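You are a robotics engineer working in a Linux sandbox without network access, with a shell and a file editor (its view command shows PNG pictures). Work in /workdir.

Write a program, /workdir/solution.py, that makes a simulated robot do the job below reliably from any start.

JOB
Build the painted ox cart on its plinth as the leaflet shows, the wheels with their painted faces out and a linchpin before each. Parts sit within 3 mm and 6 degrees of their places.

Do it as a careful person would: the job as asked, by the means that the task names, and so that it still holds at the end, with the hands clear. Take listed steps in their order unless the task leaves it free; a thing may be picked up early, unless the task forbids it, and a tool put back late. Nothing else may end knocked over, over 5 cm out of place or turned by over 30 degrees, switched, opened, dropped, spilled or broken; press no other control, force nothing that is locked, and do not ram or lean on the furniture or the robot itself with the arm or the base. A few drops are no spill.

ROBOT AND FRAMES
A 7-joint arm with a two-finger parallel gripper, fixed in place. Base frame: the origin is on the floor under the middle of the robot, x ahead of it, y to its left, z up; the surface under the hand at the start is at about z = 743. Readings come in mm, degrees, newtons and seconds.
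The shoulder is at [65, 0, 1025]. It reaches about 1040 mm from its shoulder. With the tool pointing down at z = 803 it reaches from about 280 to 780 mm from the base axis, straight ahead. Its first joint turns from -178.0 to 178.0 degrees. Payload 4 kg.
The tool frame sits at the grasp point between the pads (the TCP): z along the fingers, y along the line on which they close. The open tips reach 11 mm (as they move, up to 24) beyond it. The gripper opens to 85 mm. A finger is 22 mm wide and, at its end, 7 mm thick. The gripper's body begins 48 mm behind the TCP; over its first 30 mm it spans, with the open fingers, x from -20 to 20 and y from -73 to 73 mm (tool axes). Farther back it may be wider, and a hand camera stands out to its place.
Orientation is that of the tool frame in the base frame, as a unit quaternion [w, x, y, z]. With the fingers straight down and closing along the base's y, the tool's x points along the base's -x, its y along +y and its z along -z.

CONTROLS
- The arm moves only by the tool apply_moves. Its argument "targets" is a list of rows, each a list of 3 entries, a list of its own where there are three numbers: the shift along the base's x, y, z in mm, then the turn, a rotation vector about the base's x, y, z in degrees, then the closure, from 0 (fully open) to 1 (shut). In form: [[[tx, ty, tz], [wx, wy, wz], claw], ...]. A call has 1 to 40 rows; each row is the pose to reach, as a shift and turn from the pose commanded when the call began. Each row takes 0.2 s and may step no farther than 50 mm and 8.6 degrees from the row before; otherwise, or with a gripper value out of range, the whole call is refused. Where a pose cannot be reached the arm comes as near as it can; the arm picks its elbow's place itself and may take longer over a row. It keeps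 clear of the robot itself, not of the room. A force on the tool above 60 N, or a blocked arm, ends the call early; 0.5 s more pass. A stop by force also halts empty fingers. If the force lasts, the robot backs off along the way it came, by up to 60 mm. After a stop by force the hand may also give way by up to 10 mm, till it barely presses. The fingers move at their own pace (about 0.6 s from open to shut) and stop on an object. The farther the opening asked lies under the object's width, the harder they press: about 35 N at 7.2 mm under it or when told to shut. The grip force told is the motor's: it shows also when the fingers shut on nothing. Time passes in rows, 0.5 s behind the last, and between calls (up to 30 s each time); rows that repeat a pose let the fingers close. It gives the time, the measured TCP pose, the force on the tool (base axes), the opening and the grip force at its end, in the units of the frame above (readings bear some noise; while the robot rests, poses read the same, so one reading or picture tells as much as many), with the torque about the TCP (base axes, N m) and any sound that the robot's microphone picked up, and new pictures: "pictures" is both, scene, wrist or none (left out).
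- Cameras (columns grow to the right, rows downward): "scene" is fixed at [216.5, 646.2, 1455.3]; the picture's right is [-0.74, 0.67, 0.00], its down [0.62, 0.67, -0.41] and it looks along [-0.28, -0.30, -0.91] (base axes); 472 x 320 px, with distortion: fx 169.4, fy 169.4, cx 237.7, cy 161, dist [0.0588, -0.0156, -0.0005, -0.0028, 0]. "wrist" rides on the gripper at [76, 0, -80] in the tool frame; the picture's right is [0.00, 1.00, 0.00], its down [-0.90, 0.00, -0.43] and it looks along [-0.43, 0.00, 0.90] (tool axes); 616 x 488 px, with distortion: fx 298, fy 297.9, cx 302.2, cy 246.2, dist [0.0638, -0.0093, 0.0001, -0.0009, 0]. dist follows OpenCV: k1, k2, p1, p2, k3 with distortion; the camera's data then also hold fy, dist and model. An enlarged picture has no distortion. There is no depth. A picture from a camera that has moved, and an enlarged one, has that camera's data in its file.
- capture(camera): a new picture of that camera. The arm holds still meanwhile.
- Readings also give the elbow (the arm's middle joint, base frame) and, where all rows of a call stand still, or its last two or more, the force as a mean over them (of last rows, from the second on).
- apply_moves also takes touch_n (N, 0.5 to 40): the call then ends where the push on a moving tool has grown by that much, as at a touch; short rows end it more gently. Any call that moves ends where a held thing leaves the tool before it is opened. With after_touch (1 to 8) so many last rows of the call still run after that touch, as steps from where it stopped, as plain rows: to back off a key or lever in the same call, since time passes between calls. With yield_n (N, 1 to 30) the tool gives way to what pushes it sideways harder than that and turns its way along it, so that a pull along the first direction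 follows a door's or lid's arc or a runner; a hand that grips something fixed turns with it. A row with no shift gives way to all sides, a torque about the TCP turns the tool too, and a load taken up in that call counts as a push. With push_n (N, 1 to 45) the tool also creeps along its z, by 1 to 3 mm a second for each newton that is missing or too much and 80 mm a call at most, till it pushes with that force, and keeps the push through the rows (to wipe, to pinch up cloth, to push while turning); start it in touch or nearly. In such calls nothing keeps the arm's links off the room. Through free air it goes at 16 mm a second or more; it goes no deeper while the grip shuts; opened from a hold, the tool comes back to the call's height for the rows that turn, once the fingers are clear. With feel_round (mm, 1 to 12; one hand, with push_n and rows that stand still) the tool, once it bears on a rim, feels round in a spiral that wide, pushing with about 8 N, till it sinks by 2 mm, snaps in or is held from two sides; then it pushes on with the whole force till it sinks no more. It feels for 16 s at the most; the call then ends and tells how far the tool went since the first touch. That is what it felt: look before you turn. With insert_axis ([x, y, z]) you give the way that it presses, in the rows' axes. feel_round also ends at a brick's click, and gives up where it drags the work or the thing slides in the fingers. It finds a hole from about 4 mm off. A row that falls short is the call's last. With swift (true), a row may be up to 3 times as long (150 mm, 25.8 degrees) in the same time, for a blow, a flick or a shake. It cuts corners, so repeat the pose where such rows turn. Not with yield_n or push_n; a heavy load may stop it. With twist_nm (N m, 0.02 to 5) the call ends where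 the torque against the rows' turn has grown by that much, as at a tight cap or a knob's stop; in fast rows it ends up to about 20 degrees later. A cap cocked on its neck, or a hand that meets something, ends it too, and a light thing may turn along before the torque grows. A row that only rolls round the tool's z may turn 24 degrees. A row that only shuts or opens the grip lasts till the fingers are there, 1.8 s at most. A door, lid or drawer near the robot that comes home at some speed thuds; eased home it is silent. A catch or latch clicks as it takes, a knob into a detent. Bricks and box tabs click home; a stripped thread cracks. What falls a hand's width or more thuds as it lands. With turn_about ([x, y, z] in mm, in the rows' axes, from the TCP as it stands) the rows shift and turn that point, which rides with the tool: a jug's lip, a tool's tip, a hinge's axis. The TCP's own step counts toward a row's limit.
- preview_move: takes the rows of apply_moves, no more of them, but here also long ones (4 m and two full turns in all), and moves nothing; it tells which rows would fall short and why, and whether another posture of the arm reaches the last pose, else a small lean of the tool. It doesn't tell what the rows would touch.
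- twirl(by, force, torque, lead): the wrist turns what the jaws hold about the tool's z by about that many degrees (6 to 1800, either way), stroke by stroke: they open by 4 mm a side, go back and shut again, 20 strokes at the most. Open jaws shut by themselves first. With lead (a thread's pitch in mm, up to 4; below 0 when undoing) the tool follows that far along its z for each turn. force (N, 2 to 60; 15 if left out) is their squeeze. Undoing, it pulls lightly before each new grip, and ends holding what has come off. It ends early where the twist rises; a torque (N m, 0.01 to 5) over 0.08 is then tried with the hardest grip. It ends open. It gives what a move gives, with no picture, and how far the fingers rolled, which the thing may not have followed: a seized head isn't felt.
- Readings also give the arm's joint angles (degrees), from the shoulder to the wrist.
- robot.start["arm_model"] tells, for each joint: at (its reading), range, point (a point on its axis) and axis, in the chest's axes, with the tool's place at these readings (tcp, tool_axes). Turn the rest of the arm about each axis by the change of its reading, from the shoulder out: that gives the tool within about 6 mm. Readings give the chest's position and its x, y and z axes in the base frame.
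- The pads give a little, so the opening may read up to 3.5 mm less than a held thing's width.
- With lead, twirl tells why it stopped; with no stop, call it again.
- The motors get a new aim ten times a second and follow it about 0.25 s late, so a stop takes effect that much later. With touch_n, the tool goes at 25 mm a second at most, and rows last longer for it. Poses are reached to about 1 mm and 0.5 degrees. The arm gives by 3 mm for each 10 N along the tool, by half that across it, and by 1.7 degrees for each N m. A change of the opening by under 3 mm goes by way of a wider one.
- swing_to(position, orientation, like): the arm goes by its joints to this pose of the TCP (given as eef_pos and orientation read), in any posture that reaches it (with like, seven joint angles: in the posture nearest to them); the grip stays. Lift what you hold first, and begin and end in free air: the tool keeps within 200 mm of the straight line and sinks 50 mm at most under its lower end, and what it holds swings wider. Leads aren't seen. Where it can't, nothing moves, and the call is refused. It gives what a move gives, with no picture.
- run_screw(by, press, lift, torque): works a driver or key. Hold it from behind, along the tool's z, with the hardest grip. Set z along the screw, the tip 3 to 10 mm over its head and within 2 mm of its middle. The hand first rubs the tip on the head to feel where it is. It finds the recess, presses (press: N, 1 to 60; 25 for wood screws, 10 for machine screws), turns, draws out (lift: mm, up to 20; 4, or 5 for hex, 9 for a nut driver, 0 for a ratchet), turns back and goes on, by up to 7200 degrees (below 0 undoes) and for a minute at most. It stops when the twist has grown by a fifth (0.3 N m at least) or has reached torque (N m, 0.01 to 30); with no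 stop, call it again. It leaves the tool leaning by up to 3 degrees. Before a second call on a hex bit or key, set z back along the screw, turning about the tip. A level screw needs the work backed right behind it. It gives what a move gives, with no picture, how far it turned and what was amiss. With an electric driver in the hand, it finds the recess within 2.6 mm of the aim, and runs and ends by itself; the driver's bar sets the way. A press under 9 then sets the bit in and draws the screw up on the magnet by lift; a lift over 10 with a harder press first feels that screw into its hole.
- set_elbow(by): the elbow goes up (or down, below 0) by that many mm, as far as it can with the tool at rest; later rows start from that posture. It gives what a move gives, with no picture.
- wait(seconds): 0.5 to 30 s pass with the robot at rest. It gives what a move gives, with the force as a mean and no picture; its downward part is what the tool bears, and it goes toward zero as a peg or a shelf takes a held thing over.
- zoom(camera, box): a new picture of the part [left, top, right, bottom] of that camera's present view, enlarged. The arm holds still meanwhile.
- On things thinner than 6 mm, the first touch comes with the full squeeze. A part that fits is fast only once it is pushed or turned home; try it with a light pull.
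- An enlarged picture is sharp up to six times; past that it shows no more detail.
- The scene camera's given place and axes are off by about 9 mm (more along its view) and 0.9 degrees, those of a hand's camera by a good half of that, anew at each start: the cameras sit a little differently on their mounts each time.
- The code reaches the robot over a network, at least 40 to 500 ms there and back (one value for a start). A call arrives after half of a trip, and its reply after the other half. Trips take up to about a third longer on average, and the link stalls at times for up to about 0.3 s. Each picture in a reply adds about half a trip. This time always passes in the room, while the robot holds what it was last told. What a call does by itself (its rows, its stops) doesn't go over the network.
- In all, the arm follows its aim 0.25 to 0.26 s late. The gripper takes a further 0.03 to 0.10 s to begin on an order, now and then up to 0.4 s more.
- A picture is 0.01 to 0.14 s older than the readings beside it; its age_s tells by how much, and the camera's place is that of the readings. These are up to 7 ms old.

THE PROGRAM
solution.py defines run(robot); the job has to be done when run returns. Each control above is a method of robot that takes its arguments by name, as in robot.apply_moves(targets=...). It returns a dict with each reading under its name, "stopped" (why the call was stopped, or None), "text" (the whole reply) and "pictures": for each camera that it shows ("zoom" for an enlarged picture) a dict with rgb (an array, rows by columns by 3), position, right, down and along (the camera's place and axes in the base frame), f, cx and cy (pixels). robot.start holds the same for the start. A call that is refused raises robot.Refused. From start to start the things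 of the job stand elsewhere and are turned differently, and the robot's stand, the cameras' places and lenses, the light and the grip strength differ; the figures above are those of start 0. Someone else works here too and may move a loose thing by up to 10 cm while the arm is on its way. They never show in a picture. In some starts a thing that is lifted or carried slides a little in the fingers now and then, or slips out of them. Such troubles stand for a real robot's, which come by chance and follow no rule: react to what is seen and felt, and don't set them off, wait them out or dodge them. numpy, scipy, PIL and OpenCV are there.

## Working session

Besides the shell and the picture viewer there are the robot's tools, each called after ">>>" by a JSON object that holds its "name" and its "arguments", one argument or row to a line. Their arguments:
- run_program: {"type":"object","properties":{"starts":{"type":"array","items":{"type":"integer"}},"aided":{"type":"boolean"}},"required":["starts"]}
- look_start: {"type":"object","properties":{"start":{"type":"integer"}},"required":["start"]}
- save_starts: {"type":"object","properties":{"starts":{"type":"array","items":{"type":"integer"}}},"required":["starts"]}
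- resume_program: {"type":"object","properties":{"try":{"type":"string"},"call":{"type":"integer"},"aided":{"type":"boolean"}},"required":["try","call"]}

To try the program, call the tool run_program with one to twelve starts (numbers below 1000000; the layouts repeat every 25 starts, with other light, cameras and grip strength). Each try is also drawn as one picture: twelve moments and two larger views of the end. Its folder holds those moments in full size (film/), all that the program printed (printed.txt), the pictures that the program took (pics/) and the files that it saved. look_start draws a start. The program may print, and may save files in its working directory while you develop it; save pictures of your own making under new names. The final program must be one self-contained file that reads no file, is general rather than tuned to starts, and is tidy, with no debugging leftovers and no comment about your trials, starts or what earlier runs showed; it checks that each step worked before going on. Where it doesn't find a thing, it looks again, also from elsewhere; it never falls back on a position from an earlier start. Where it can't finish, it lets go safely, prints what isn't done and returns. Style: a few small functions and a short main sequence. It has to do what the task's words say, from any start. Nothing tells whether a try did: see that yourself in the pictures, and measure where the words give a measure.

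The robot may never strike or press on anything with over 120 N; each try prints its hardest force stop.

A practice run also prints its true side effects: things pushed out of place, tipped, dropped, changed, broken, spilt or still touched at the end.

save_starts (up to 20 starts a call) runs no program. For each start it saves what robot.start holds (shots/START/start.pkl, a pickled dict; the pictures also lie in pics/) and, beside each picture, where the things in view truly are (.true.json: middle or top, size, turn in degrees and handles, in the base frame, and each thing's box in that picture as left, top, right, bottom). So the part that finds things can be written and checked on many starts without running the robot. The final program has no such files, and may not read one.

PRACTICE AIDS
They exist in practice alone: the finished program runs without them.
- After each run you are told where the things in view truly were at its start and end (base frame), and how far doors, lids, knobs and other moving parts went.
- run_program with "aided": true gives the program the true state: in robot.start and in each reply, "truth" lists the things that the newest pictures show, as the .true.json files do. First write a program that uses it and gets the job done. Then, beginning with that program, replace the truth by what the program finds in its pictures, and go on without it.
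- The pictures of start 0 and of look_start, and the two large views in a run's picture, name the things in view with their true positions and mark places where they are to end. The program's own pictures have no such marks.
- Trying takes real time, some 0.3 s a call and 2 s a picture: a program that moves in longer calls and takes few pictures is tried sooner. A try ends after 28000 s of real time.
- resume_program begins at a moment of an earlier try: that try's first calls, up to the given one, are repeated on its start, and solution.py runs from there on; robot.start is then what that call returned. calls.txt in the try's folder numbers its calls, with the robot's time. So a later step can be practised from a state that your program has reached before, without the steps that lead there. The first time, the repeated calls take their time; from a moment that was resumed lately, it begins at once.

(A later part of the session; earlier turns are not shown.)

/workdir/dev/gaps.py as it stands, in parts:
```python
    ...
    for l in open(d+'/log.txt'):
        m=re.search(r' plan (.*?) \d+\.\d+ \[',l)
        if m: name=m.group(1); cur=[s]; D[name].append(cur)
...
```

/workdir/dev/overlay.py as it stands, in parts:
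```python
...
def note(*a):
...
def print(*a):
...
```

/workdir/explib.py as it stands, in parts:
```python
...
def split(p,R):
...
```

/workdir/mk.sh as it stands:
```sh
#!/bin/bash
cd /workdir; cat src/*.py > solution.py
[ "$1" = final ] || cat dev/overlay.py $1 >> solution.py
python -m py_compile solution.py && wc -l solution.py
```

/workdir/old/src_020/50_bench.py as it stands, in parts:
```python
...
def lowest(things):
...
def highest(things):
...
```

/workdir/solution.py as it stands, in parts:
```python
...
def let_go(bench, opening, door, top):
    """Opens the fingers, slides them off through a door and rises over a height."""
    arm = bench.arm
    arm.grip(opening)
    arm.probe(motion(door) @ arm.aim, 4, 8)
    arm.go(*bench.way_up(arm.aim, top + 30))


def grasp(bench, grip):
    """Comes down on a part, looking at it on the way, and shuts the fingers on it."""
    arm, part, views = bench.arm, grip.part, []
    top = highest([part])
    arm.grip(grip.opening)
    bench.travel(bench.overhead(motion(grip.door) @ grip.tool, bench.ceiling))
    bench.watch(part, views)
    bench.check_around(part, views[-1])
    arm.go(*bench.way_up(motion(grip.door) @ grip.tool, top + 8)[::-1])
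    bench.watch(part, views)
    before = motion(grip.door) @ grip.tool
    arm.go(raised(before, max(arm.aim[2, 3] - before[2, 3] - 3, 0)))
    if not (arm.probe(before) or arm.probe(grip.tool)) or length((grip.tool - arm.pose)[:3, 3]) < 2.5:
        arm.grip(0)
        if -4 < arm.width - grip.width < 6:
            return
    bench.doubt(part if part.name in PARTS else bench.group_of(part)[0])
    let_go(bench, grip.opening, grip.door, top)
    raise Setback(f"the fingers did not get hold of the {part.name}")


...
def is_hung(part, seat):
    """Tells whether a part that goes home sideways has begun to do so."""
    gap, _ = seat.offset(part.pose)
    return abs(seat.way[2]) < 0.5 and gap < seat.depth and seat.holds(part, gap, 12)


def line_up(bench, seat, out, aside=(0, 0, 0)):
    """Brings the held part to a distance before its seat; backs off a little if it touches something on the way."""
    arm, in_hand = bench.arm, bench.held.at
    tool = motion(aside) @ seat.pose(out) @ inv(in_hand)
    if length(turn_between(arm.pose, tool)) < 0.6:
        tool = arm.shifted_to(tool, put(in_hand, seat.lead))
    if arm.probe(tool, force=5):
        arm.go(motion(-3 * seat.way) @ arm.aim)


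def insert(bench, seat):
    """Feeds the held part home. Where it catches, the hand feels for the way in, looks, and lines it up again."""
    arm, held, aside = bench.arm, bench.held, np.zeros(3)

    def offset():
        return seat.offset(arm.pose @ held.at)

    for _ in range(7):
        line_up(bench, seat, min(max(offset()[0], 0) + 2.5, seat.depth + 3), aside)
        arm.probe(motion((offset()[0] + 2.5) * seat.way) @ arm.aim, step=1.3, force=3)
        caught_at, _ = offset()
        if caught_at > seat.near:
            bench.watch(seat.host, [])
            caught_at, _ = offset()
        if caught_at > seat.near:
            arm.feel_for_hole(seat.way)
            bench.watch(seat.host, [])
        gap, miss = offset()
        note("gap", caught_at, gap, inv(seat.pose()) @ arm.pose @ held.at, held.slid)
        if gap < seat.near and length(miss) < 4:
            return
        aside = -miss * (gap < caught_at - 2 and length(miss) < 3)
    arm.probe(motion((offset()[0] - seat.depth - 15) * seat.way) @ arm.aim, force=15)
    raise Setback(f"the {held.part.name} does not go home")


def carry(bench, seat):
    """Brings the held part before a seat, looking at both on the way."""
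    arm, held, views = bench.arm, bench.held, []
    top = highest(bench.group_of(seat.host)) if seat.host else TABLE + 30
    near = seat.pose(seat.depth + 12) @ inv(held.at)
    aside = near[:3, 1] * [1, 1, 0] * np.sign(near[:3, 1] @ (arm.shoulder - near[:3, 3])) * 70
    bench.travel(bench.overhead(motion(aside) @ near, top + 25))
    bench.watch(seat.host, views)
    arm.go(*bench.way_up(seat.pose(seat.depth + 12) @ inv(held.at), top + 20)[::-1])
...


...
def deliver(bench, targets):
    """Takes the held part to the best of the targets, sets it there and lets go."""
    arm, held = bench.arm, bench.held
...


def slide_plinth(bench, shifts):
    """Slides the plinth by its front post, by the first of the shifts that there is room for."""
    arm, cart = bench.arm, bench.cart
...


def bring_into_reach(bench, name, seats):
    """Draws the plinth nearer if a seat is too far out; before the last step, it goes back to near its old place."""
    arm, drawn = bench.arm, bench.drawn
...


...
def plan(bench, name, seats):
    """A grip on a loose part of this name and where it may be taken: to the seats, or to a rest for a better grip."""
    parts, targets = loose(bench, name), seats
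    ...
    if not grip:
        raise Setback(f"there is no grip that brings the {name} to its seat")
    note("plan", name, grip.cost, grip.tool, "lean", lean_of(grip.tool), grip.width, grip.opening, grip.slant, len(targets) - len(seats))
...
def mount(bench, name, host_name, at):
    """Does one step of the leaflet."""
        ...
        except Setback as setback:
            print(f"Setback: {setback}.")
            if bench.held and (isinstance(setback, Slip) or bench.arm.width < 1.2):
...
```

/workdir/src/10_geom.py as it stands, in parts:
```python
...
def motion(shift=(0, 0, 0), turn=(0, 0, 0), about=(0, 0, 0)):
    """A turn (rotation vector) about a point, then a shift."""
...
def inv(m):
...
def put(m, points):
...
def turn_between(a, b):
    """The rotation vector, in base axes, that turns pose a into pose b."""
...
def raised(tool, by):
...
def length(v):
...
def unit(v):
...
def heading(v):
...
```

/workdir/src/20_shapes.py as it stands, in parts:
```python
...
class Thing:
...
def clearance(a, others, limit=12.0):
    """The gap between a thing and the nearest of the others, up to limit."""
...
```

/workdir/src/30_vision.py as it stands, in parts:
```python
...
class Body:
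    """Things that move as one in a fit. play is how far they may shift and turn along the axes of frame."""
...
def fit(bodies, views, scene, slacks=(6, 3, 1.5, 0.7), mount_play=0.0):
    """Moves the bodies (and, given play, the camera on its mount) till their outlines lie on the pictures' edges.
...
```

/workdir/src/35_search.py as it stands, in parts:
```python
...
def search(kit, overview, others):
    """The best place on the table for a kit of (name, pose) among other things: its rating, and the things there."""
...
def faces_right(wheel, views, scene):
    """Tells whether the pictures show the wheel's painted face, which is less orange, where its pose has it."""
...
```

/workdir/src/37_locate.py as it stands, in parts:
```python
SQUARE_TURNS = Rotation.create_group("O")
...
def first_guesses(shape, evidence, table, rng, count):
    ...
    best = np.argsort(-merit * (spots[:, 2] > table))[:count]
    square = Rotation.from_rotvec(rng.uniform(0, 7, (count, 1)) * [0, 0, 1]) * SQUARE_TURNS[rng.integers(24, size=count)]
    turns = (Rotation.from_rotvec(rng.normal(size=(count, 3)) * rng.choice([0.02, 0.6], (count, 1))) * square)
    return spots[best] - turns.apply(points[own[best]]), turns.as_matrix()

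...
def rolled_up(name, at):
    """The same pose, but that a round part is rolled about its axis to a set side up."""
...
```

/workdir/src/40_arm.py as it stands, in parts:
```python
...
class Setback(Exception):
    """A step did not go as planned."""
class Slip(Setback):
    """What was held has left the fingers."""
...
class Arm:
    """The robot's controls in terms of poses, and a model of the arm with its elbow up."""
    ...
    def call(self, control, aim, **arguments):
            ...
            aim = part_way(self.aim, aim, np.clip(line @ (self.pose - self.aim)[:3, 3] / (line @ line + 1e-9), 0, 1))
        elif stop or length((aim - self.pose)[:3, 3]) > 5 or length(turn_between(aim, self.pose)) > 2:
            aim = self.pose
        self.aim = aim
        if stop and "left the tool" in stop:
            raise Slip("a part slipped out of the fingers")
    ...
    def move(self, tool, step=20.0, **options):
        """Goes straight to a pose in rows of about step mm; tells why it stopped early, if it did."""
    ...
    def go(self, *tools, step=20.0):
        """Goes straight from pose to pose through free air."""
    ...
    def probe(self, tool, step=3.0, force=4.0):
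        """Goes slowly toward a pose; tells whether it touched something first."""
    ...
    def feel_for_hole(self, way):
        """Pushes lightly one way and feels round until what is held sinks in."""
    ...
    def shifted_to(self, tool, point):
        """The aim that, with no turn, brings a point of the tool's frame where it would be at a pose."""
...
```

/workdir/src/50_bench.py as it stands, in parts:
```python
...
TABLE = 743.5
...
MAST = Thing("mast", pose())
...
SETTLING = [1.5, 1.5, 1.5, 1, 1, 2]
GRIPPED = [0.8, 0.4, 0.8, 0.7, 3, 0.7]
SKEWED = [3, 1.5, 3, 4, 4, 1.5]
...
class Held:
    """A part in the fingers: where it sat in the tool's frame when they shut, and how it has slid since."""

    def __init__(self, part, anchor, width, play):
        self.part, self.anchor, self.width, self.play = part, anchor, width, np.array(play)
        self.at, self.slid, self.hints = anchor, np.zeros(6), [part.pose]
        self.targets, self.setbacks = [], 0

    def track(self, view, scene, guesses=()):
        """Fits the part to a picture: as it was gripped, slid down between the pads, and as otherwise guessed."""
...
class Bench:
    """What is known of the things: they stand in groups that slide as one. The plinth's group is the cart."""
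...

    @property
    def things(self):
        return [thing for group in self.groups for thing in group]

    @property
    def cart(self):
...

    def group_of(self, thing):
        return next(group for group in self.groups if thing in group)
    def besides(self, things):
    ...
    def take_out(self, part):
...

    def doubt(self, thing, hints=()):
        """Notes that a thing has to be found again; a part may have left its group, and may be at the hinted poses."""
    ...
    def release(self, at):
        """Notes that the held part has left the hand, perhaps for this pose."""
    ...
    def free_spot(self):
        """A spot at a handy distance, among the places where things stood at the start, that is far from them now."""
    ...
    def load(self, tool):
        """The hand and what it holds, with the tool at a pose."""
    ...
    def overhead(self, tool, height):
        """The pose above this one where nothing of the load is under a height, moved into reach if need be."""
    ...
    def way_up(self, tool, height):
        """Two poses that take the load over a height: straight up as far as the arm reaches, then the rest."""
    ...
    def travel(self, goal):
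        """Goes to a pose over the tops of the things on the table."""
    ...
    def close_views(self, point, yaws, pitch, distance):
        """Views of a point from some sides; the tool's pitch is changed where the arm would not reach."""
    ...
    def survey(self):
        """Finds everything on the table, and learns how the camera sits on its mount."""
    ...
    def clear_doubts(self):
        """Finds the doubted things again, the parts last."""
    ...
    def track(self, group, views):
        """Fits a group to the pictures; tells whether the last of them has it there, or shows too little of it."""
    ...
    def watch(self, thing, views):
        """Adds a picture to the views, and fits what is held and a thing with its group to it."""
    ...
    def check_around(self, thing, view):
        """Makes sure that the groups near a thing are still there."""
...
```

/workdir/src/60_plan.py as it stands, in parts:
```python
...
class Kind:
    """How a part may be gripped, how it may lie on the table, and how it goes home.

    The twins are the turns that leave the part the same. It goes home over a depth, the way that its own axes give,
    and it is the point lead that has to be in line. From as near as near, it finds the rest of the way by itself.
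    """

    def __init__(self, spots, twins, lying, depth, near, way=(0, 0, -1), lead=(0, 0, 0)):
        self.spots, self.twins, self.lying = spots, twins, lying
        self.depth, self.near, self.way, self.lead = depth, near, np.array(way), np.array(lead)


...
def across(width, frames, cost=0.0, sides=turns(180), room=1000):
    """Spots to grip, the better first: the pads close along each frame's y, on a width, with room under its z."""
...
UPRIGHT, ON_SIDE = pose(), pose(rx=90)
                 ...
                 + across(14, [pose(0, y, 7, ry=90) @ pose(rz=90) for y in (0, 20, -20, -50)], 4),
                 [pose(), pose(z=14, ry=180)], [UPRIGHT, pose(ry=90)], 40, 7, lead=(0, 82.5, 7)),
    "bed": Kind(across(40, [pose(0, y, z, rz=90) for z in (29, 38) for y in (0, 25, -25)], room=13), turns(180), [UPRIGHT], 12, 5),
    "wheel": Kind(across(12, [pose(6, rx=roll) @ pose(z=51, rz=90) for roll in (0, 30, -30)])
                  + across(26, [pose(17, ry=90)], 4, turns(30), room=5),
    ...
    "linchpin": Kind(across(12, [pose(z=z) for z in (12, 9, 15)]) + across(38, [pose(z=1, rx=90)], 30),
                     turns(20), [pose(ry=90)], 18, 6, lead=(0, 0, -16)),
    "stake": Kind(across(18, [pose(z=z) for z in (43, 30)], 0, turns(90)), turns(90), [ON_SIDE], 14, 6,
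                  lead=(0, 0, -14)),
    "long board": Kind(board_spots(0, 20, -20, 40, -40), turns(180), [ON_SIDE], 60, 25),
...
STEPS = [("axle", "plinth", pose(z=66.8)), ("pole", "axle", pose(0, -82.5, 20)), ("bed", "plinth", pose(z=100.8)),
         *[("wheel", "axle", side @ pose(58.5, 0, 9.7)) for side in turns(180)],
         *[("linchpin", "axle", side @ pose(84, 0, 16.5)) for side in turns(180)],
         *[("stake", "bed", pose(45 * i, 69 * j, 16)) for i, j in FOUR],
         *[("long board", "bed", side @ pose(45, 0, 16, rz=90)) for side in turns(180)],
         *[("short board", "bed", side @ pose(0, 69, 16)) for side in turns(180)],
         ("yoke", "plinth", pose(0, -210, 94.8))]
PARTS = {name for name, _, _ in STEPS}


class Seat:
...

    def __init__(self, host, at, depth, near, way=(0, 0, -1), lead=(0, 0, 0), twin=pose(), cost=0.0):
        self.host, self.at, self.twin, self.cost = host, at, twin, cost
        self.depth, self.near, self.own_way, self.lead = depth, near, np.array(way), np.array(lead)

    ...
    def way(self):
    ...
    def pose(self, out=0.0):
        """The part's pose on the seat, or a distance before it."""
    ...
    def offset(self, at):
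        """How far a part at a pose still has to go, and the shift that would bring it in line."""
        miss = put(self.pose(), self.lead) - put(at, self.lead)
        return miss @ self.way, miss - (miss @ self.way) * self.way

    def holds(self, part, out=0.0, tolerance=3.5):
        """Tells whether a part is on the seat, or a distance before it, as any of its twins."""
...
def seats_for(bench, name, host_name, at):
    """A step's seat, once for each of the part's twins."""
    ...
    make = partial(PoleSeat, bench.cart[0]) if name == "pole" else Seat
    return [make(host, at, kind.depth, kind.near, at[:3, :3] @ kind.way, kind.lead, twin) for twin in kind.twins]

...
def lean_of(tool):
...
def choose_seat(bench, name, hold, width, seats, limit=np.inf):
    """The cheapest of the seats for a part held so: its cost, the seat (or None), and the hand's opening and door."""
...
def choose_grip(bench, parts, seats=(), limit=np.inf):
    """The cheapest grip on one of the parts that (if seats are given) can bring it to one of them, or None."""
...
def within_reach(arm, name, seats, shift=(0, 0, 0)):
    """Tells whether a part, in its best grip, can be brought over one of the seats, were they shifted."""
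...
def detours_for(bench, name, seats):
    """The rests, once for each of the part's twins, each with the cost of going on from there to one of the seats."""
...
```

```bash
cd /workdir && cp -r src old/src_024pre && python - <<'E'
import re
def sub(f,a,b,n=1):
    s=open(f).read(); assert s.count(a)==n,(f,a,s.count(a)); open(f,'w').write(s.replace(a,b))
f='src/40_arm.py'
sub(f,"elif stop or length((aim - self.pose)[:3, 3]) > 5 or length(turn_between(aim, self.pose)) > 2:","elif stop or length((aim - self.pose)[:3, 3]) > 15 or length(turn_between(aim, self.pose)) > 5:")
f='src/60_plan.py'
sub(f,'''    The twins are the turns that leave the part the same. It goes home over a depth, the way that its own axes give,
    and it is the point lead that has to be in line. From as near as near, it finds the rest of the way by itself.
    """

    def __init__(self, spots, twins, lying, depth, near, way=(0, 0, -1), lead=(0, 0, 0)):
        self.spots, self.twins, self.lying = spots, twins, lying
        self.depth, self.near, self.way, self.lead = depth, near, np.array(way), np.array(lead)
''','''    The twins are the turns that leave the part the same. It goes home over a depth, the way that its own axes give,
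    with the points leads going first. From as near as near, it finds the rest of the way by itself.
    """

    def __init__(self, spots, twins, lying, depth, near, way=(0, 0, -1), leads=((0, 0, 0),)):
        self.spots, self.twins, self.lying = spots, twins, lying
        self.depth, self.near, self.way, self.leads = depth, near, np.array(way), leads
''')
sub(f,'''[UPRIGHT, pose(ry=90)], 40, 7, lead=(0, 82.5, 7)),''','''[UPRIGHT, pose(ry=90)], 40, 7, leads=[(0, 82.5, 7), (0, -127.5, 7)]),''')
sub(f,'''    "bed": Kind(across(40, [pose(0, y, z, rz=90) for z in (29, 38) for y in (0, 25, -25)], room=13), turns(180), [UPRIGHT], 12, 5),''','''    "bed": Kind(across(40, [pose(0, y, z, rz=90) for z in (29, 38) for y in (0, 25, -25)], room=13),
                turns(180), [UPRIGHT], 12, 5),''')
sub(f,"18, 6, lead=(0, 0, -16)),","18, 6, leads=[(0, 0, -16)]),")
sub(f,'''0, turns(90)), turns(90), [ON_SIDE], 14, 6,
                  lead=(0, 0, -14)),''','''0, turns(90)),
                  turns(90), [ON_SIDE], 14, 6, leads=[(0, 0, -14)]),''')
sub(f,'''way=(0, 0, -1), lead=(0, 0, 0), twin=pose(), cost=0.0):
        self.host, self.at, self.twin, self.cost = host, at, twin, cost
        self.depth, self.near, self.own_way, self.lead = depth, near, np.array(way), np.array(lead)''','''way=(0, 0, -1), leads=((0, 0, 0),), twin=pose(), cost=0.0):
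        self.host, self.at, self.twin, self.cost = host, at, twin, cost
        self.depth, self.near, self.own_way, self.leads = depth, near, np.array(way), leads''')
sub(f,'''        """How far a part at a pose still has to go, and the shift that would bring it in line."""
        miss = put(self.pose(), self.lead) - put(at, self.lead)
        return miss @ self.way, miss - (miss @ self.way) * self.way''','''        """How far a part at a pose still has to go, and the shift that would bring its first lead in line."""
        misses = put(self.pose(), self.leads) - put(at, self.leads)
        gaps = misses @ self.way
        return gaps.max(), misses[0] - gaps[0] * self.way''')
sub(f,"kind.lead, twin)","kind.leads, twin)")
f='src/37_locate.py'
sub(f,'''    square = Rotation.from_rotvec(rng.uniform(0, 7, (count, 1)) * [0, 0, 1]) * SQUARE_TURNS[rng.integers(24, size=count)]
    turns = (Rotation.from_rotvec(rng.normal(size=(count, 3)) * rng.choice([0.02, 0.6], (count, 1))) * square)
''','''    yaws = Rotation.from_rotvec(rng.uniform(0, 7, (count, 1)) * [0, 0, 1])
    tilts = Rotation.from_rotvec(rng.normal(size=(count, 3)) * rng.choice([0.02, 0.6], (count, 1)))
    turns = tilts * yaws * SQUARE_TURNS[rng.integers(24, size=count)]
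''')
E
cat > src/70_build.py <<'E'
# ---------------------------------------------------------------- moving a part

def let_go(bench, opening, door, top):
    """Opens the fingers, slides them off through a door and rises over a height."""
    arm = bench.arm
    arm.grip(opening)
    arm.probe(motion(door) @ arm.aim, 4, 8)
    arm.go(*bench.way_up(arm.aim, top + 30))


def grasp(bench, grip):
    """Comes down on a part, looking at it on the way, and shuts the fingers on it."""
    arm, part, views = bench.arm, grip.part, []
    top = highest([part])
    arm.grip(grip.opening)
    bench.travel(bench.overhead(motion(grip.door) @ grip.tool, bench.ceiling))
    bench.watch(part, views)
    bench.check_around(part, views[-1])
    arm.go(*bench.way_up(motion(grip.door) @ grip.tool, top + 8)[::-1])
    bench.watch(part, views)
    before = motion(grip.door) @ grip.tool
    arm.go(raised(before, max(arm.aim[2, 3] - before[2, 3] - 3, 0)))
    if not (arm.probe(before) or arm.probe(grip.tool)) or length((grip.tool - arm.pose)[:3, 3]) < 2.5:
        arm.grip(0)
        if -4 < arm.width - grip.width < 6:
            return
    bench.doubt(part if part.name in PARTS else bench.group_of(part)[0])
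    let_go(bench, grip.opening, grip.door, top)
    raise Setback(f"the fingers did not get hold of the {part.name}")


def is_hung(part, seat):
    """Tells whether a part that goes home sideways has begun to do so."""
    gap, _ = seat.offset(part.pose)
    return abs(seat.way[2]) < 0.5 and gap < seat.depth and seat.holds(part, gap, 12)


def fetch(bench, grip, targets):
    """Takes a part in the fingers and, unless it hangs on its way to the first target already, lifts it."""
    arm, part = bench.arm, grip.part
    grasp(bench, grip)
    anchor = motion(put(inv(arm.pose) @ grip.tool, [0, 0, 0]) * [1, 0, 1]) @ inv(grip.hold)
    tip = turn_between(anchor, inv(arm.pose) @ part.pose)
    bench.take_out(part)
    bench.held = Held(part, anchor, grip.width, SKEWED if length(tip) > 2 else GRIPPED, targets)
    if not is_hung(part, targets[0]):
        arm.go(motion(grip.lift) @ arm.aim, step=4)
        if length(tip) > 2:
            arm.go(*bench.way_up(arm.aim, TABLE + 50))
            bench.held.track(bench.look(), bench.things, [np.r_[0, 0, 0, tip * share] for share in (0.5, 1)])


def line_up(bench, seat, out, aside=(0, 0, 0)):
    """Brings the held part to a distance before its seat; backs off a little if it touches something on the way."""
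    arm, in_hand = bench.arm, bench.held.at
    tool = motion(aside) @ seat.pose(out) @ inv(in_hand)
    if length(turn_between(arm.pose, tool)) < 0.6:
        tool = arm.shifted_to(tool, put(in_hand, seat.leads[0]))
    if arm.probe(tool, force=5):
        arm.go(motion(-3 * seat.way) @ arm.aim)


def carry(bench, seat):
    """Brings the held part before a seat, looking at both on the way."""
    arm, held, views = bench.arm, bench.held, []
    top = highest(bench.group_of(seat.host)) if seat.host else TABLE + 30
    near = seat.pose(seat.depth + 12) @ inv(held.at)
    aside = near[:3, 1] * [1, 1, 0] * np.sign(near[:3, 1] @ (arm.shoulder - near[:3, 3])) * 70
    bench.travel(bench.overhead(motion(aside) @ near, top + 25))
    bench.watch(seat.host, views)
    arm.go(*bench.way_up(seat.pose(seat.depth + 12) @ inv(held.at), top + 20)[::-1])
    for out in (12, 5):
        line_up(bench, seat, seat.depth + out)
        bench.watch(seat.host, views)


def insert(bench, seat):
    """Feeds the held part home. Where it catches, the hand looks, then feels for the way in or lines it up again."""
    arm, held, aside = bench.arm, bench.held, np.zeros(3)

    def feed(out, **options):
        return arm.probe(motion((seat.offset(bench.held_pose)[0] - out) * seat.way) @ arm.aim, **options)

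    def look():
        bench.watch(seat.host, [])
        return seat.offset(bench.held_pose)

    for _ in range(7):
        line_up(bench, seat, np.clip(seat.offset(bench.held_pose)[0], 0, seat.depth + 0.5) + 2.5, aside)
        touched = feed(-9, step=1.3, force=3)
        gap, miss = caught_at, caught_miss = seat.offset(bench.held_pose)
        if gap > seat.near or not touched:
            caught_at, _ = gap, miss = look()
            if touched and gap > seat.near and length(miss - caught_miss) < 1.5:
                arm.feel_for_hole(seat.way)
                gap, miss = look()
        note("gap", caught_at, gap, inv(seat.pose()) @ bench.held_pose, held.slid, touched)
        if touched and gap < seat.near and length(miss) < 3.5:
            return
        if length(miss) >= 3.5:
            feed(seat.depth + 3, force=15)
        aside = -miss * (gap < caught_at - 2 and length(miss) < 3)
    feed(seat.depth + 15, force=15)
    if seat.host:
        bench.doubt(bench.group_of(seat.host)[0])
    raise Setback(f"the {held.part.name} does not go home")


def is_seated(bench, part, seat, views):
    """Fits a part to the pictures, from the seat and from its last pose; tells whether they show it on the seat."""
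    found = []
    for part.pose, handicap in ((seat.pose(), 0), (part.pose, 0.03)):
        found.append((fit([Body([part], SETTLING)], views, bench.things, (4, 2, 1)) - handicap, part.pose))
    quality, at = max(found, key=lambda entry: entry[0])
    part.pose = rolled_up(part.name, at)
    note("confirm", quality, inv(seat.pose()) @ at, part.name)
    return quality > 0.5 and seat.holds(part) and (part.name != "wheel" or faces_right(part, views, bench.things))


def confirm(bench, part, seat):
    """Looks at a doubted part from three sides, and clears the doubt if it is on the seat."""
    views = [bench.look(), *bench.close_views(part.middle, (50, -50), 0, 230)]
    if seat.host and not bench.track(bench.group_of(seat.host), views[:]):
        bench.miss(bench.group_of(seat.host)[0])
    if is_seated(bench, part, seat, views):
        del bench.doubted[part]


def deliver(bench, targets):
    """Takes the held part to the best of the targets, sets it there and lets go."""
    held = bench.held
    _, seat, opening, door = choose_seat(bench, held.part.name, inv(held.at), held.width, targets)
    if not seat:
        raise Setback(f"there is no place for the {held.part.name} as it is held")
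    held.hints.append(seat.pose())
    if not is_hung(Thing(held.part.name, bench.held_pose), seat):
        carry(bench, seat)
    insert(bench, seat)
    bench.release(bench.held_pose)
    let_go(bench, opening, door, highest([held.part]))
    confirm(bench, held.part, seat)


def set_down(bench):
    """Lowers the held part on a free spot of the table, however it is held, and lets go."""
    arm, held, spot = bench.arm, bench.held, bench.free_spot()
    tool = motion(turn=[0, 0, heading(spot - arm.shoulder) - heading(arm.aim[:3, 3] - arm.shoulder)]) @ arm.aim
    tool = motion(spot - put(tool @ held.at, held.part.shape.middle)) @ tool
    bench.travel(raised(tool, bench.table + 40 - lowest(bench.load(tool))))
    arm.probe(raised(arm.aim, -65), step=2, force=3)
    bench.release(bench.held_pose)
    let_go(bench, min(held.width + 20, 85), -40 * arm.aim[:3, 2], highest([held.part]))


# ---------------------------------------------------------------- building

def slide_plinth(bench, shifts):
    """Slides the plinth by its front post, by the first of the shifts that there is room for."""
    arm, cart = bench.arm, bench.cart
    others = [MAST, *bench.besides(cart)]
    free = (shift for shift in shifts
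            if all(clearance(Thing(thing.name, motion(shift * share) @ thing.pose), others) > 3
                   for thing in cart for share in (0.3, 0.65, 1)))
    shift, grip = next(free, None), choose_grip(bench, cart[:1])
    if shift is None or grip is None:
        return
    grasp(bench, grip)
    gripped_at = arm.pose
    arm.move(motion(shift + 3 * unit(shift)) @ arm.aim, step=4)
    shift = (arm.pose - gripped_at)[:3, 3] * [1, 1, 0]
    for thing in cart:
        thing.pose = motion(shift) @ thing.pose
    bench.drawn += shift
    arm.move(arm.pose)
    let_go(bench, grip.opening, grip.door, highest(cart))
    bench.watch(cart[0], [])


def bring_into_reach(bench, name, seats):
    """Draws the plinth nearer if a seat is too far out; before the last step, it goes back to near its old place."""
    arm, drawn = bench.arm, bench.drawn
    if name == STEPS[-1][0] and length(drawn) > 35:
        slide_plinth(bench, [-drawn * share for share in (1, 1 - 30 / length(drawn))])
    if not within_reach(arm, name, seats):
        inward = unit((arm.shoulder - seats[0].pose()[:3, 3]) * [1, 1, 0])
        shifts = (put(pose(rz=turn), size * inward) for size in range(10, 200, 10) for turn in (0, 20, -20, 40, -40))
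        slide_plinth(bench, (shift for shift in shifts if within_reach(arm, name, seats, shift - 6 * inward)))


def loose(bench, name):
    return [thing for thing in bench.besides(bench.cart) if thing.name == name]


def plan(bench, name, seats):
    """A grip on a loose part of this name and where it may be taken: to the seats, or to a rest for a better grip."""
    parts, targets = loose(bench, name), seats
    if not (grip := choose_grip(bench, parts, targets, 10.5)):
        targets = seats + detours_for(bench, name, seats)
        grip = choose_grip(bench, parts, targets)
    if not grip:
        for part in parts:
            bench.doubt(part)
        raise Setback(f"there is no grip that brings the {name} to its seat")
    note("plan", name, grip.cost, grip.tool, "lean", lean_of(grip.tool), grip.width, grip.opening, grip.slant, len(targets) - len(seats))
    return grip, targets


def work_on(bench, step):
    """Takes a step of the leaflet one stage further; the step is done once a part has been seen on its seat."""
    name, host_name, at = STEPS[step]
    seats = seats_for(bench, name, host_name, at)
    for part in loose(bench, name):
        if seats[0].holds(part):
            return bench.mount(part, step, seats[0].frame @ at)
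    if not bench.held:
        bring_into_reach(bench, name, seats)
        fetch(bench, *plan(bench, name, seats))
    if bench.held.setbacks < 4:
        deliver(bench, bench.held.targets if bench.held.setbacks < 2 else detours_for(bench, name, seats))
    else:
        set_down(bench)


def undone(bench):
    return [step for step in range(len(STEPS)) if step not in bench.mounted.values()]


def advance(bench):
    """Finds what is not known, then works on the first step that is not done."""
    if bench.area is None:
        bench.survey()
    bench.clear_doubts()
    work_on(bench, undone(bench)[0])


def attempt(bench, action):
    """Does an action and takes note of a setback. A part that was lost is sought under the hand first."""
    try:
        action(bench)
    except (Setback, bench.arm.robot.Refused) as setback:
        print(f"Setback: {setback}.")
        if bench.held and (isinstance(setback, Slip) or bench.arm.width < 1.2):
            fallen = Thing(bench.held.part.name, bench.held_pose)
            note("DROPPED", fallen.name, fallen.pose)
            bench.release(raised(fallen.pose, bench.table - lowest([fallen])))
        elif bench.held:
            bench.held.setbacks += 1


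def build(bench):
    """Goes on till every step is done, or many attempts in a row have brought no new one."""
    most = idle = 0
    while undone(bench) and idle < 16:
        attempt(bench, advance)
        most, idle = max(most, len(bench.mounted)), 0 if len(bench.mounted) > most else idle + 1


def inspect(bench):
    """Looks at the finished cart from all round; a part that is not seen on its seat is looked at from near."""
    views = bench.close_views(put(bench.cart[0].pose, [0, -40, 110]), (90, 30, -30, -90), 0, 290)
    if not (views and bench.track(bench.cart, views[:])):
        bench.miss(bench.cart[0])
    for part, step in list(bench.mounted.items()):
        seat = seats_for(bench, *STEPS[step])[0]
        if step >= UNCOVERED and not is_seated(bench, part, seat, views):
            part.pose = seat.pose()
            bench.doubt(part)
            confirm(bench, part, seat)


def retire(bench):
    """Sets down what is still held, and lifts the hand clear of everything."""
    if bench.held:
        set_down(bench)
    bench.arm.go(*bench.way_up(bench.arm.aim, bench.ceiling + 80))


def run(robot):
    bench = Bench(robot)
    build(bench)
    if not undone(bench):
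        attempt(bench, inspect)
        build(bench)
    attempt(bench, retire)
    missing = [STEPS[step][0] for step in undone(bench)]
    print(f"Not done: {', '.join(missing)}." if missing else "The ox cart is built.")
E
python - <<'E'
def sub(f,a,b,n=1):
    s=open(f).read(); assert s.count(a)==n,(f,a,s.count(a)); open(f,'w').write(s.replace(a,b))
f='/workdir/src/50_bench.py'
sub(f,'''    def __init__(self, part, anchor, width, play):
        self.part, self.anchor, self.width, self.play = part, anchor, width, np.array(play)
        self.at, self.slid, self.hints = anchor, np.zeros(6), [part.pose]
        self.targets, self.setbacks = [], 0
''','''    def __init__(self, part, anchor, width, play, targets):
        self.part, self.anchor, self.width, self.play = part, anchor, width, np.array(play)
        self.at, self.slid, self.hints = anchor, np.zeros(6), [part.pose]
        self.targets, self.setbacks = targets, 0
''')
sub(f,'''    def group_of(self, thing):''','''    @property
    def held_pose(self):
        return self.arm.pose @ self.held.at

    def group_of(self, thing):''')
sub(f,'''    def doubt(self, thing, hints=()):''','''    def mount(self, part, step, at):
        """Counts a part to the cart, and a step as done."""
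        self.take_out(part)
        self.cart.append(part)
        self.mounted[part], part.pose = step, at

    def doubt(self, thing, hints=()):''')
f='/workdir/src/60_plan.py'
sub(f,'''PARTS = {name for name, _, _ in STEPS}
''','''PARTS = {name for name, _, _ in STEPS}
UNCOVERED = 5  # From this step on, the parts stay in reach to the end.
''')
E
sed -i 's/round(r\[.width.\]), GRIPPED)/round(r["width"]), GRIPPED, [])/' dev/resume.py; grep -n "Held(" dev/*.py | cut -c1-200; ./mk.sh
```

```text
dev/h2.py:11:            held=Held(part,r['anchor'],round(r['width']),GRIPPED); held.anchor0=r['anchor']
dev/resume.py:7:    if r['held']: b.held = Held(Thing(r['held'], r['tool'] @ r['in_hand']), r['anchor'], round(r["width"]), GRIPPED, [])
dev/util.py:32:    if r['held']: b.held=Held(Thing(r['held'],r['tool']@r['in_hand']),r.get('anchor',r['in_hand']),round(r['width']),GRIPPED); b.held.at=r['in_hand']
1898 solution.py
```

```bash
cd /workdir && python - <<'E'
def sub(f,a,b,n=1):
    s=open(f).read(); assert s.count(a)==n,(f,a,s.count(a)); open(f,'w').write(s.replace(a,b))
f='/workdir/src/70_build.py'
sub(f,"        if length(miss) >= 3.5:\n","        if length(miss) >= 3.5 and gap < seat.depth:\n")
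sub(f,'''    for part.pose, handicap in ((seat.pose(), 0), (part.pose, 0.03)):
''','''    for start, handicap in ((seat.pose(), 0), (part.pose, 0.03)):
        part.pose = start
''')
sub('dev/util.py',"round(r['width']),GRIPPED)","round(r['width']),GRIPPED,[])")
sub('dev/h2.py',"round(r['width']),GRIPPED)","round(r['width']),GRIPPED,[])")
import glob,re
for f in sorted(glob.glob('runs/02[123]*/log.txt')):
    k=0;name=None;t0=0
    for l in open(f):
        m=re.search(r' plan (.*?) \d+\.\d+ \[',l)
        if m: name=m.group(1)
        if '   . ' in l:
            k+=1
            if re.search(r'\(2, \[0.0, 0.0, 0.0\], 1.0\)  \[',l): k=0; t0=float(l.split()[0])
            if 'left the tool' in l or 'left the to' in l:
                print(f[5:16],name,'call',k,'t %.1f'%(float(l.split()[0])-t0),re.sub(r' e \[.*','',l[14:])[:110].strip())
E
```

```text
021_start1/ None call 2 t 3.4 . apply (6, [0.0, 0.0, 115.0], 1.0)  [590.7 257.0 811.2 | -179.9 -0.4 41.8]
021_start1/ None call 5 t 12.4 . apply (9, [-40.0, -30.0, 0.0], 1.0)  [619.8 222.4 912.0 | -179.9 -0.1 43.1]
021_start1/ None call 2 t 4.5 . apply (6, [0.0, 0.0, 115.0], 1.0)  [636.2 236.2 925.6 | 179.8 -0.4 40.2]
021_start1/ None call 2 t 4.5 . apply (6, [0.0, 0.0, 115.0], 1.0)  [591.1 201.9 913.3 | 180.0 0.0 37.9]
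021_start10 None call 11 t 19.3 . apply (6, [0.0, 0.0, 116.9], 0.53)  [577.3 243.6 834.4 | 177.8 -1.4 49.8]
021_start10 None call 11 t 20.0 . apply (6, [0.0, 0.0, 112.1], 0.53)  [576.6 242.0 873.5 | 179.9 0.0 51.2]
021_start10 None call 1 t 1.1 . apply (3, [0.0, 0.0, 8.7], 1.0)  [681.3 252.1 803.0 | -179.9 0.1 66.7]
021_start10 None call 1 t 1.8 . apply (9, [0.6, -2.1, -32.2], 1.0)  [588.1 234.6 830.7 | 179.6 -0.1 51.6]
021_start10 None call 3 t 3.9 . apply (9, [-40.0, -30.0, 0.0], 1.0)  [691.4 247.8 911.5 | -179.8 0.0 68.1]
021_start11 None call 11 t 21.5 . apply (7, [0.0, 0.0, 124.5], 0.53)  [520.6 244.9 827.6 | 179.6 -0.1 44.9]
021_start11 None call 11 t 22.0 . apply (7, [0.0, 0.0, 120.4], 0.53)  [520.5 245.7 837.1 | -179.9 -0.6 45.0]
021_start2/ None call 7 t 14.2 . apply (6, [0.0, 0.0, -110.0], 1.0)  [494.3 -368.8 899.5 | 180.0 0.2 -90.8]
021_start2/ None call 1 t 1.8 . apply (10, [-0.8, 1.8, -36.0], 1.0)  [525.9 -231.0 831.1 | 179.3 -0.1 -3.9]
021_start2/ None call 8 t 16.0 . apply (9, [0.0, 0.0, -33.0], 1.0) {'touch_n': 4.0} [498.4 -394.6 813.6 | 179.8 -0.0 -90.8]
021_start2/ None call 8 t 16.3 . apply (9, [0.0, 0.0, -33.0], 1.0) {'touch_n': 4.0} [497.7 -394.3 797.4 | 179.8 -0.0 -91.1]
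021_start22 None call 1 t 1.4 . apply (4, [-0.1, -1.2, -14.6], 1.0)  [502.4 -144.3 809.4 | 179.6 -0.3 2.9]
021_start22 None call 1 t 1.4 . apply (5, [0.7, -1.1, -18.0], 1.0)  [503.8 -142.1 814.3 | 179.7 -0.2 3.0]
021_start4/ None call 11 t 20.6 . apply (7, [0.0, 0.0, 129.8], 0.53)  [514.7 321.8 833.6 | -179.9 -0.6 54.0]
021_start4/ None call 11 t 21.7 . apply (7, [0.0, 0.0, 121.9], 0.53)  [512.2 329.8 833.1 | 179.7 -0.3 53.7]
021_start6/ None call 11 t 19.0 . apply (7, [0.0, 0.0, 129.8], 0.53)  [519.5 -213.1 825.6 | -179.9 0.0 -7.1]
021_start6/ None call 11 t 19.6 . apply (7, [0.0, 0.0, 125.2], 0.53)  [517.6 -208.8 827.5 | 179.7 -0.1 -7.0]
021_start7/ None call 2 t 3.0 . apply (6, [0.0, 0.0, 115.0], 1.0)  [565.7 154.6 795.4 | 179.8 -0.3 46.1]
021_start7/ None call 2 t 3.0 . apply (6, [0.0, 0.0, 115.0], 1.0)  [564.6 153.2 796.8 | -180.0 -0.3 45.8]
021_start9/ None call 11 t 25.2 . apply (6, [0.0, 0.0, 117.4], 0.53)  [644.8 196.9 835.2 | 177.4 -1.0 45.8]
021_start9/ None call 11 t 25.8 . apply (6, [0.0, 0.0, 114.7], 0.53)  [657.7 189.2 846.1 | 178.7 -1.4 48.6]
```

```bash
cd /workdir && python - <<'E'
import glob,re
for f in sorted(glob.glob('runs/02[23]*/log.txt')):
    k=0;name=None;t0=0;last=''
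    for l in open(f):
        if '   . ' in l:
            k+=1; last=l
            if re.search(r'\(2, \[0.0, 0.0, 0.0\], 1.0\)  \[',l): k=0; t0=float(l.split()[0])
        if 'DROPPED' in l:
            print(f[5:16],l[12:70].strip(),'call',k,'t %.1f'%(float(l.split()[0])-t0),re.sub(r' \[[^\]]*\|.* w',' w',last[16:])[:170].strip())
E
```

```text
023_start15 DROPPED wheel [570.5 12.2 820.2 | -0.2 0.1 96.5] call 8 t 34.0 apply (2, [0.0, -2.3, -4.8], 1.0) {'touch_n': 5} w12.0 F [-0.9, 3.7, 0.8]
023_start15 DROPPED linchpin [337.4 104.2 941.7 | 39.0 74.2 144.9] call 2 t 7.2 apply (10, [0.0, 0.0, 187.3], 1.0)  w11.9 F [0.4, -0.4, -0.2]
023_start15 DROPPED linchpin [320.5 134.7 887.8 | 25.8 89.9 63.3] call 1 t 4.6 apply (8, [0.0, 0.0, 28.0], 1.0)  w11.5 F [-0.6, -0.3, 0.5]
023_start15 DROPPED long board [575.1 -26.3 912.3 | -0.0 0.3 6.2] call 7 t 24.4 apply (2, [0.3, 0.1, -3.0], 1.0) {'touch_n': 5} w4.8 F [-0.4, -0.4, -0.7]
023_start16 DROPPED yoke [571.9 392.0 890.4 | 0.3 -0.0 1.8] call 1 t 4.9 apply (8, [0.0, 0.0, 28.0], 1.0)  w16.0 F [-1.1, 0.7, -0.5]
023_start3/ DROPPED wheel [289.4 471.9 826.5 | 0.1 0.1 151.5] call 0 t 2.2 apply (2, [0.0, 0.0, 0.0], 1.0)  w12.3 F [0.5, -0.3, 0.1]
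```

```bash
cd /workdir && cat > dev/inject.py <<'E'


# ======== forced drops (development only) ========
DROP_P = {'axle': .5, 'pole': .5, 'bed': .5, 'wheel': .2, 'linchpin': .3, 'stake': .35, 'long board': .5, 'short board': .5, 'yoke': .6}
_D = dict(rng=None, held=None, left=None, done=set())
_call2 = Arm.call
def _c2(self, control, aim, **k):
    b = _S['bench']
    if _D['rng'] is None: _D['rng'] = np.random.default_rng(int(self.robot.start['pictures']['wrist']['f'] * 1000) + 1)
    rng = _D['rng']
    if b.held is not _D['held']:
        _D['held'] = b.held; _D['left'] = None
        if b.held and id(b.held.part) not in _D['done']:
            _D['done'].add(id(b.held.part))
            if rng.random() < DROP_P[b.held.part.name]: _D['left'] = int(rng.choice([1, 2, 2, 3, 3, 4, 4, 5, 6, 7, 8]))
    if _D['left'] is not None:
        _D['left'] -= 1
        if _D['left'] <= 0 and 'push_n' not in k:
            _D['left'] = None
            op = float(np.clip(1 - (self.width + 9) / 85, 0, 1))
            if control == 'swing_to':
                _call2(self, control, aim, **k)
                d = np.r_[rng.normal(size=2) * 10, 0]
                rows = [[(d * i).tolist(), [0, 0, 0], op] for i in (1, 2, 3, 3)]
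            else:
                rows = k['targets']; j = int(rng.integers(len(rows)))
                rows = rows[:j] + [[r[0], r[1], op] for r in rows[j:j + 3]]
                rows = (rows + rows[-1:])[:40]
            to = motion(rows[-1][0], rows[-1][1], self.aim[:3, 3]) @ self.aim
            note('INJECT', b.held.part.name, control)
            self.closure = op
            _call2(self, 'apply_moves', to, targets=rows)
            raise Slip('forced')
    return _call2(self, control, aim, **k)
Arm.call = _c2
E
./mk.sh dev/inject.py
```

```text
1934 solution.py
```

>>> {"name": "run_program", "arguments": {
  "starts": [6,7,9,10,11,14,18,19,20,21,22,23],
  "aided": true
}}

```text
start 6: the program ran to its end; ended at 2463 s after 900 calls; force stops 0; side effects: none; picture: runs/024_start6/film.png
truly, at the start (base frame, mm): cart plinth middle [441.0, -75.0, 805.0], turned -91.0 degrees; cart axle middle [395.0, -372.0, 760.0], turned 179.0 degrees; cart pole middle [519.0, -212.0, 750.0], turned -97.0 degrees; cart bed middle [493.0, -536.0, 768.0], turned -90.0 degrees; cart wheel middle [350.0, 78.0, 804.0], turned 90.0 degrees; cart wheel middle [388.0, -303.0, 804.0], turned 89.0 degrees; linchpin middle [392.0, 141.0, 749.0], turned -35.0 degrees; linchpin middle [703.0, 131.0, 749.0], turned 47.0 degrees; grooved stake middle [324.0, 303.0, 796.0], turned -81.0 degrees; grooved stake middle [372.0, 311.0, 796.0], turned -81.0 degrees; grooved stake middle [332.0, 256.0, 796.0], turned -81.0 degrees; grooved stake middle [379.0, 263.0, 796.0], turned -81.0 degrees; long cart board middle [548.0, 181.0, 778.0], turned -83.0 degrees; short cart board middle [460.0, 171.0, 778.0], turned -83.0 degrees; long cart board middle [591.0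, 186.0, 778.0], turned -83.0 degrees; short cart board middle [504.0, 176.0, 778.0], turned -83.0 degrees
truly, at the end (base frame, mm): cart plinth middle [441.0, -75.0, 805.0], turned -91.0 degrees; cart axle middle [518.0, -76.0, 827.0], turned 88.0 degrees; cart pole middle [436.0, -74.0, 837.0], turned -91.0 degrees; cart bed middle [518.0, -76.0, 869.0], turned 88.0 degrees; cart wheel middle [520.0, -9.0, 819.0], turned 178.0 degrees; linchpin middle [520.0, 8.0, 827.0], turned -167.0 degrees; grooved stake middle [450.0, -29.0, 887.0], turned -1.0 degrees; grooved stake middle [588.0, -33.0, 887.0], turned -92.0 degrees; grooved stake middle [448.0, -119.0, 887.0], turned -91.0 degrees; grooved stake middle [586.0, -123.0, 887.0], turned 178.0 degrees; long cart board middle [517.0, -121.0, 890.0], turned -2.0 degrees; short cart board middle [460.0, 171.0, 778.0], turned -83.0 degrees; long cart board middle [520.0, 29.0, 757.0], turned -1.0 degrees; short cart board middle [504.0, 176.0, 778.0], turned -83.0 degrees; ox yoke middle [653.0, -72.0, 755.0], turned -82.0 degrees; board rack middle [526.0, 178.0, 752.0], turned -83.0 degrees
the linchpin.
Setback: forced.
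Looking for the stake.
Setback: forced.
Looking for the stake.
Setback: forced.
Looking for the stake.
Setback: forced.
Looking for the long board.
Setback: forced.
Looking for the long board.
A view is left out: there is no clear way for the hand.
Setback: there is no grip that brings the long board to its seat.
Looking for the long board.
A view is left out: there is no clear way for the hand.
Setback: there is no grip that brings the long board to its seat.
Looking for the long board.
A view is left out: there is no clear way for the hand.
Setback: there is no grip that brings the long board to its seat.
Looking for the long board.
A view is left out: there is no clear way for the hand.
Setback: there is no grip that brings the long board to its seat.
Looking for the long board.
A view is left out: there is no clear way for the hand.
Setback: there is no grip that brings the long board to its seat.
Looking for the long board.
A view is left out: there is no clear way for the hand.
Setback: there is no grip that brings the long board to its seat.
Looking for the long board.
A view is left out: there is no clear way for the hand.
Setback: there is no grip that brings the long board to its seat.
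Looking for the long board.
A view is left out: there is no clear way for the hand.
Setback: there is no grip that brings the long board to its seat.
Looking for the long board.
A view is left out: there is no clear way for the hand.
Setback: there is no grip that brings the long board to its seat.
Looking for the long board.
A view is left out: there is no clear way for the hand.
Setback: there is no grip that brings the long board to its seat.
Looking for the long board.
A view is left out: there is no clear way for the hand.
Setback: there is no grip that brings the long board to its seat.
Looking for the long board.
A view is left out: there is no clear way for the hand.
Setback: there is no grip that brings the long board to its seat.
Looking for the long board.
A view is left out: there is no clear way for the hand.
Setback: there is no grip that brings the long board to its seat.
Looking for the long board.
A view is left out: there is no clear way for the hand.
Setback: there is no grip that brings the long board to its seat.
Looking for the long board.
A view is left out: there is no clear way for the hand.
Setback: there is no grip that brings the long board to its seat.
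Not done: long board, short board, short board, yoke.

start 7: the program ran to its end; ended at 2272 s after 972 calls; force stops 0; side effects: none; picture: runs/024_start7/film.png
truly, at the start (base frame, mm): cart plinth middle [453.0, 227.0, 805.0], turned -43.0 degrees; cart axle middle [649.0, 53.0, 760.0], turned 123.0 degrees; cart pole middle [562.0, 155.0, 750.0], turned -44.0 degrees; cart bed middle [814.0, 69.0, 768.0], turned -126.0 degrees; cart wheel middle [267.0, 291.0, 804.0], turned 142.0 degrees; cart wheel middle [556.0, -2.0, 804.0], turned 145.0 degrees; linchpin middle [180.0, 307.0, 749.0], turned 58.0 degrees; linchpin middle [346.0, 378.0, 749.0], turned 3.0 degrees; grooved stake middle [80.0, 424.0, 796.0], turned -36.0 degrees; grooved stake middle [108.0, 463.0, 796.0], turned -36.0 degrees; grooved stake middle [118.0, 396.0, 796.0], turned -36.0 degrees; grooved stake middle [147.0, 435.0, 796.0], turned -36.0 degrees; long cart board middle [319.0, 574.0, 778.0], turned -55.0 degrees; short cart board middle [247.0, 523.0, 778.0], turned -55.0 degrees; long cart board middle [355.0, 600.0, 778.0], turned -55.0 degrees; short cart board middle [283.0, 549.0, 778.0], turned -55.0 degrees
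truly, at the end (base frame, mm): cart plinth middle [453.0, 227.0, 805.0], turned -43.0 degrees; cart axle middle [506.0, 284.0, 827.0], turned 137.0 degrees; cart pole middle [450.0, 223.0, 837.0], turned -43.0 degrees; cart bed middle [506.0, 284.0, 869.0], turned 137.0 degrees; cart wheel middle [457.0, 329.0, 819.0], turned -133.0 degrees; linchpin middle [444.0, 341.0, 827.0], turned 48.0 degrees; grooved stake middle [426.0, 265.0, 887.0], turned 137.0 degrees; grooved stake middle [492.0, 203.0, 887.0], turned -43.0 degrees; grooved stake middle [521.0, 365.0, 887.0], turned 47.0 degrees; grooved stake middle [586.0, 304.0, 887.0], turned -43.0 degrees; long cart board middle [539.0, 253.0, 890.0], turned 47.0 degrees; short cart board middle [247.0, 523.0, 778.0], turned -55.0 degrees; long cart board middle [338.0, 583.0, 763.0], turned -48.0 degrees; short cart board middle [283.0, 549.0, 778.0], turned -55.0 degrees; ox yoke middle [632.0, 425.0, 755.0], turned -125.0 degrees; board rack middle [301.0, 561.0, 752.0], turned -55.0 degrees
Setback: forced.
Looking for the bed.
Setback: forced.
Looking for the stake.
Setback: forced.
Looking for the stake.
Setback: forced.
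Looking for the stake.
Setback: forced.
Looking for the stake.
Setback: forced.
Looking for the long board.
Setback: forced.
Looking for the long board.
Setback: there is no grip that brings the long board to its seat.
Looking for the long board.
Setback: there is no grip that brings the long board to its seat.
Looking for the long board.
Setback: there is no grip that brings the long board to its seat.
Looking for the long board.
Setback: there is no grip that brings the long board to its seat.
Looking for the long board.
Setback: there is no grip that brings the long board to its seat.
Looking for the long board.
Setback: there is no grip that brings the long board to its seat.
Looking for the long board.
Setback: there is no grip that brings the long board to its seat.
Looking for the long board.
Setback: there is no grip that brings the long board to its seat.
Looking for the long board.
Setback: there is no grip that brings the long board to its seat.
Looking for the long board.
Setback: there is no grip that brings the long board to its seat.
Looking for the long board.
Setback: there is no grip that brings the long board to its seat.
Looking for the long board.
Setback: there is no grip that brings the long board to its seat.
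Looking for the long board.
Setback: there is no grip that brings the long board to its seat.
Looking for the long board.
Setback: there is no grip that brings the long board to its seat.
Looking for the long board.
Setback: there is no grip that brings the long board to its seat.
Not done: long board, short board, short board, yoke.

start 9: the program ran to its end; ended at 2432 s after 851 calls; force stops 0; side effects: none; picture: runs/024_start9/film.png
truly, at the start (base frame, mm): cart plinth middle [496.0, 285.0, 805.0], turned -46.0 degrees; cart axle middle [716.0, 197.0, 760.0], turned 55.0 degrees; cart pole middle [641.0, 196.0, 750.0], turned -44.0 degrees; cart bed middle [691.0, -35.0, 768.0], turned -53.0 degrees; cart wheel middle [286.0, 313.0, 804.0], turned 123.0 degrees; cart wheel middle [558.0, -5.0, 804.0], turned 135.0 degrees; linchpin middle [240.0, 201.0, 749.0], turned -179.0 degrees; linchpin middle [223.0, 451.0, 749.0], turned -147.0 degrees; grooved stake middle [109.0, 399.0, 796.0], turned -37.0 degrees; grooved stake middle [138.0, 437.0, 796.0], turned -37.0 degrees; grooved stake middle [147.0, 370.0, 796.0], turned -37.0 degrees; grooved stake middle [176.0, 408.0, 796.0], turned -37.0 degrees; long cart board middle [313.0, 596.0, 778.0], turned -72.0 degrees; short cart board middle [230.0, 568.0, 778.0], turned -72.0 degrees; long cart board middle [355.0, 610.0, 778.0], turned -72.0 degrees; short cart board middle [271.0, 582.0, 778.0], turned -72.0 degrees
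truly, at the end (base frame, mm): cart plinth middle [497.0, 285.0, 805.0], turned -46.0 degrees; cart axle middle [552.0, 338.0, 827.0], turned 134.0 degrees; cart pole middle [493.0, 281.0, 847.0], turned -46.0 degrees; cart bed middle [554.0, 340.0, 870.0], turned -46.0 degrees; cart wheel middle [506.0, 387.0, 819.0], turned 43.0 degrees; cart wheel middle [599.0, 290.0, 819.0], turned 43.0 degrees; linchpin middle [494.0, 399.0, 827.0], turned 48.0 degrees; grooved stake middle [705.0, 110.0, 752.0], turned 62.0 degrees; grooved stake middle [752.0, 297.0, 752.0], turned -72.0 degrees; grooved stake middle [202.0, 454.0, 778.0], turned -35.0 degrees; grooved stake middle [402.0, 440.0, 785.0], turned 154.0 degrees; long cart board middle [314.0, 597.0, 778.0], turned -71.0 degrees; short cart board middle [230.0, 569.0, 778.0], turned -71.0 degrees; long cart board middle [355.0, 611.0, 778.0], turned -71.0 degrees; short cart board middle [272.0, 583.0, 778.0], turned -71.0 degrees; ox yoke middle [595.0, 535.0, 755.0], turned -3.0 degrees
Setback: forced.
Looking for the bed.
Setback: forced.
Looking for the stake.
Setback: forced.
Looking for the stake.
Setback: forced.
Looking for the stake.
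Setback: the stake does not go home.
Looking for the plinth.
Setback: the stake does not go home.
Looking for the plinth.
Setback: the stake rack is not where it was.
Looking for the stake rack.
Setback: the stake does not go home.
Looking for the stake rack.
Looking for the stake.
Setback: the stake is not where it was.
Looking for the stake.
Setback: the stake is not where it was.
Looking for the stake.
Setback: the stake is not where it was.
Looking for the stake.
Setback: the plinth is not where it was.
Looking for the plinth.
Setback: the plinth is not where it was.
Looking for the plinth.
Looking for the stake.
Setback: the plinth is not where it was.
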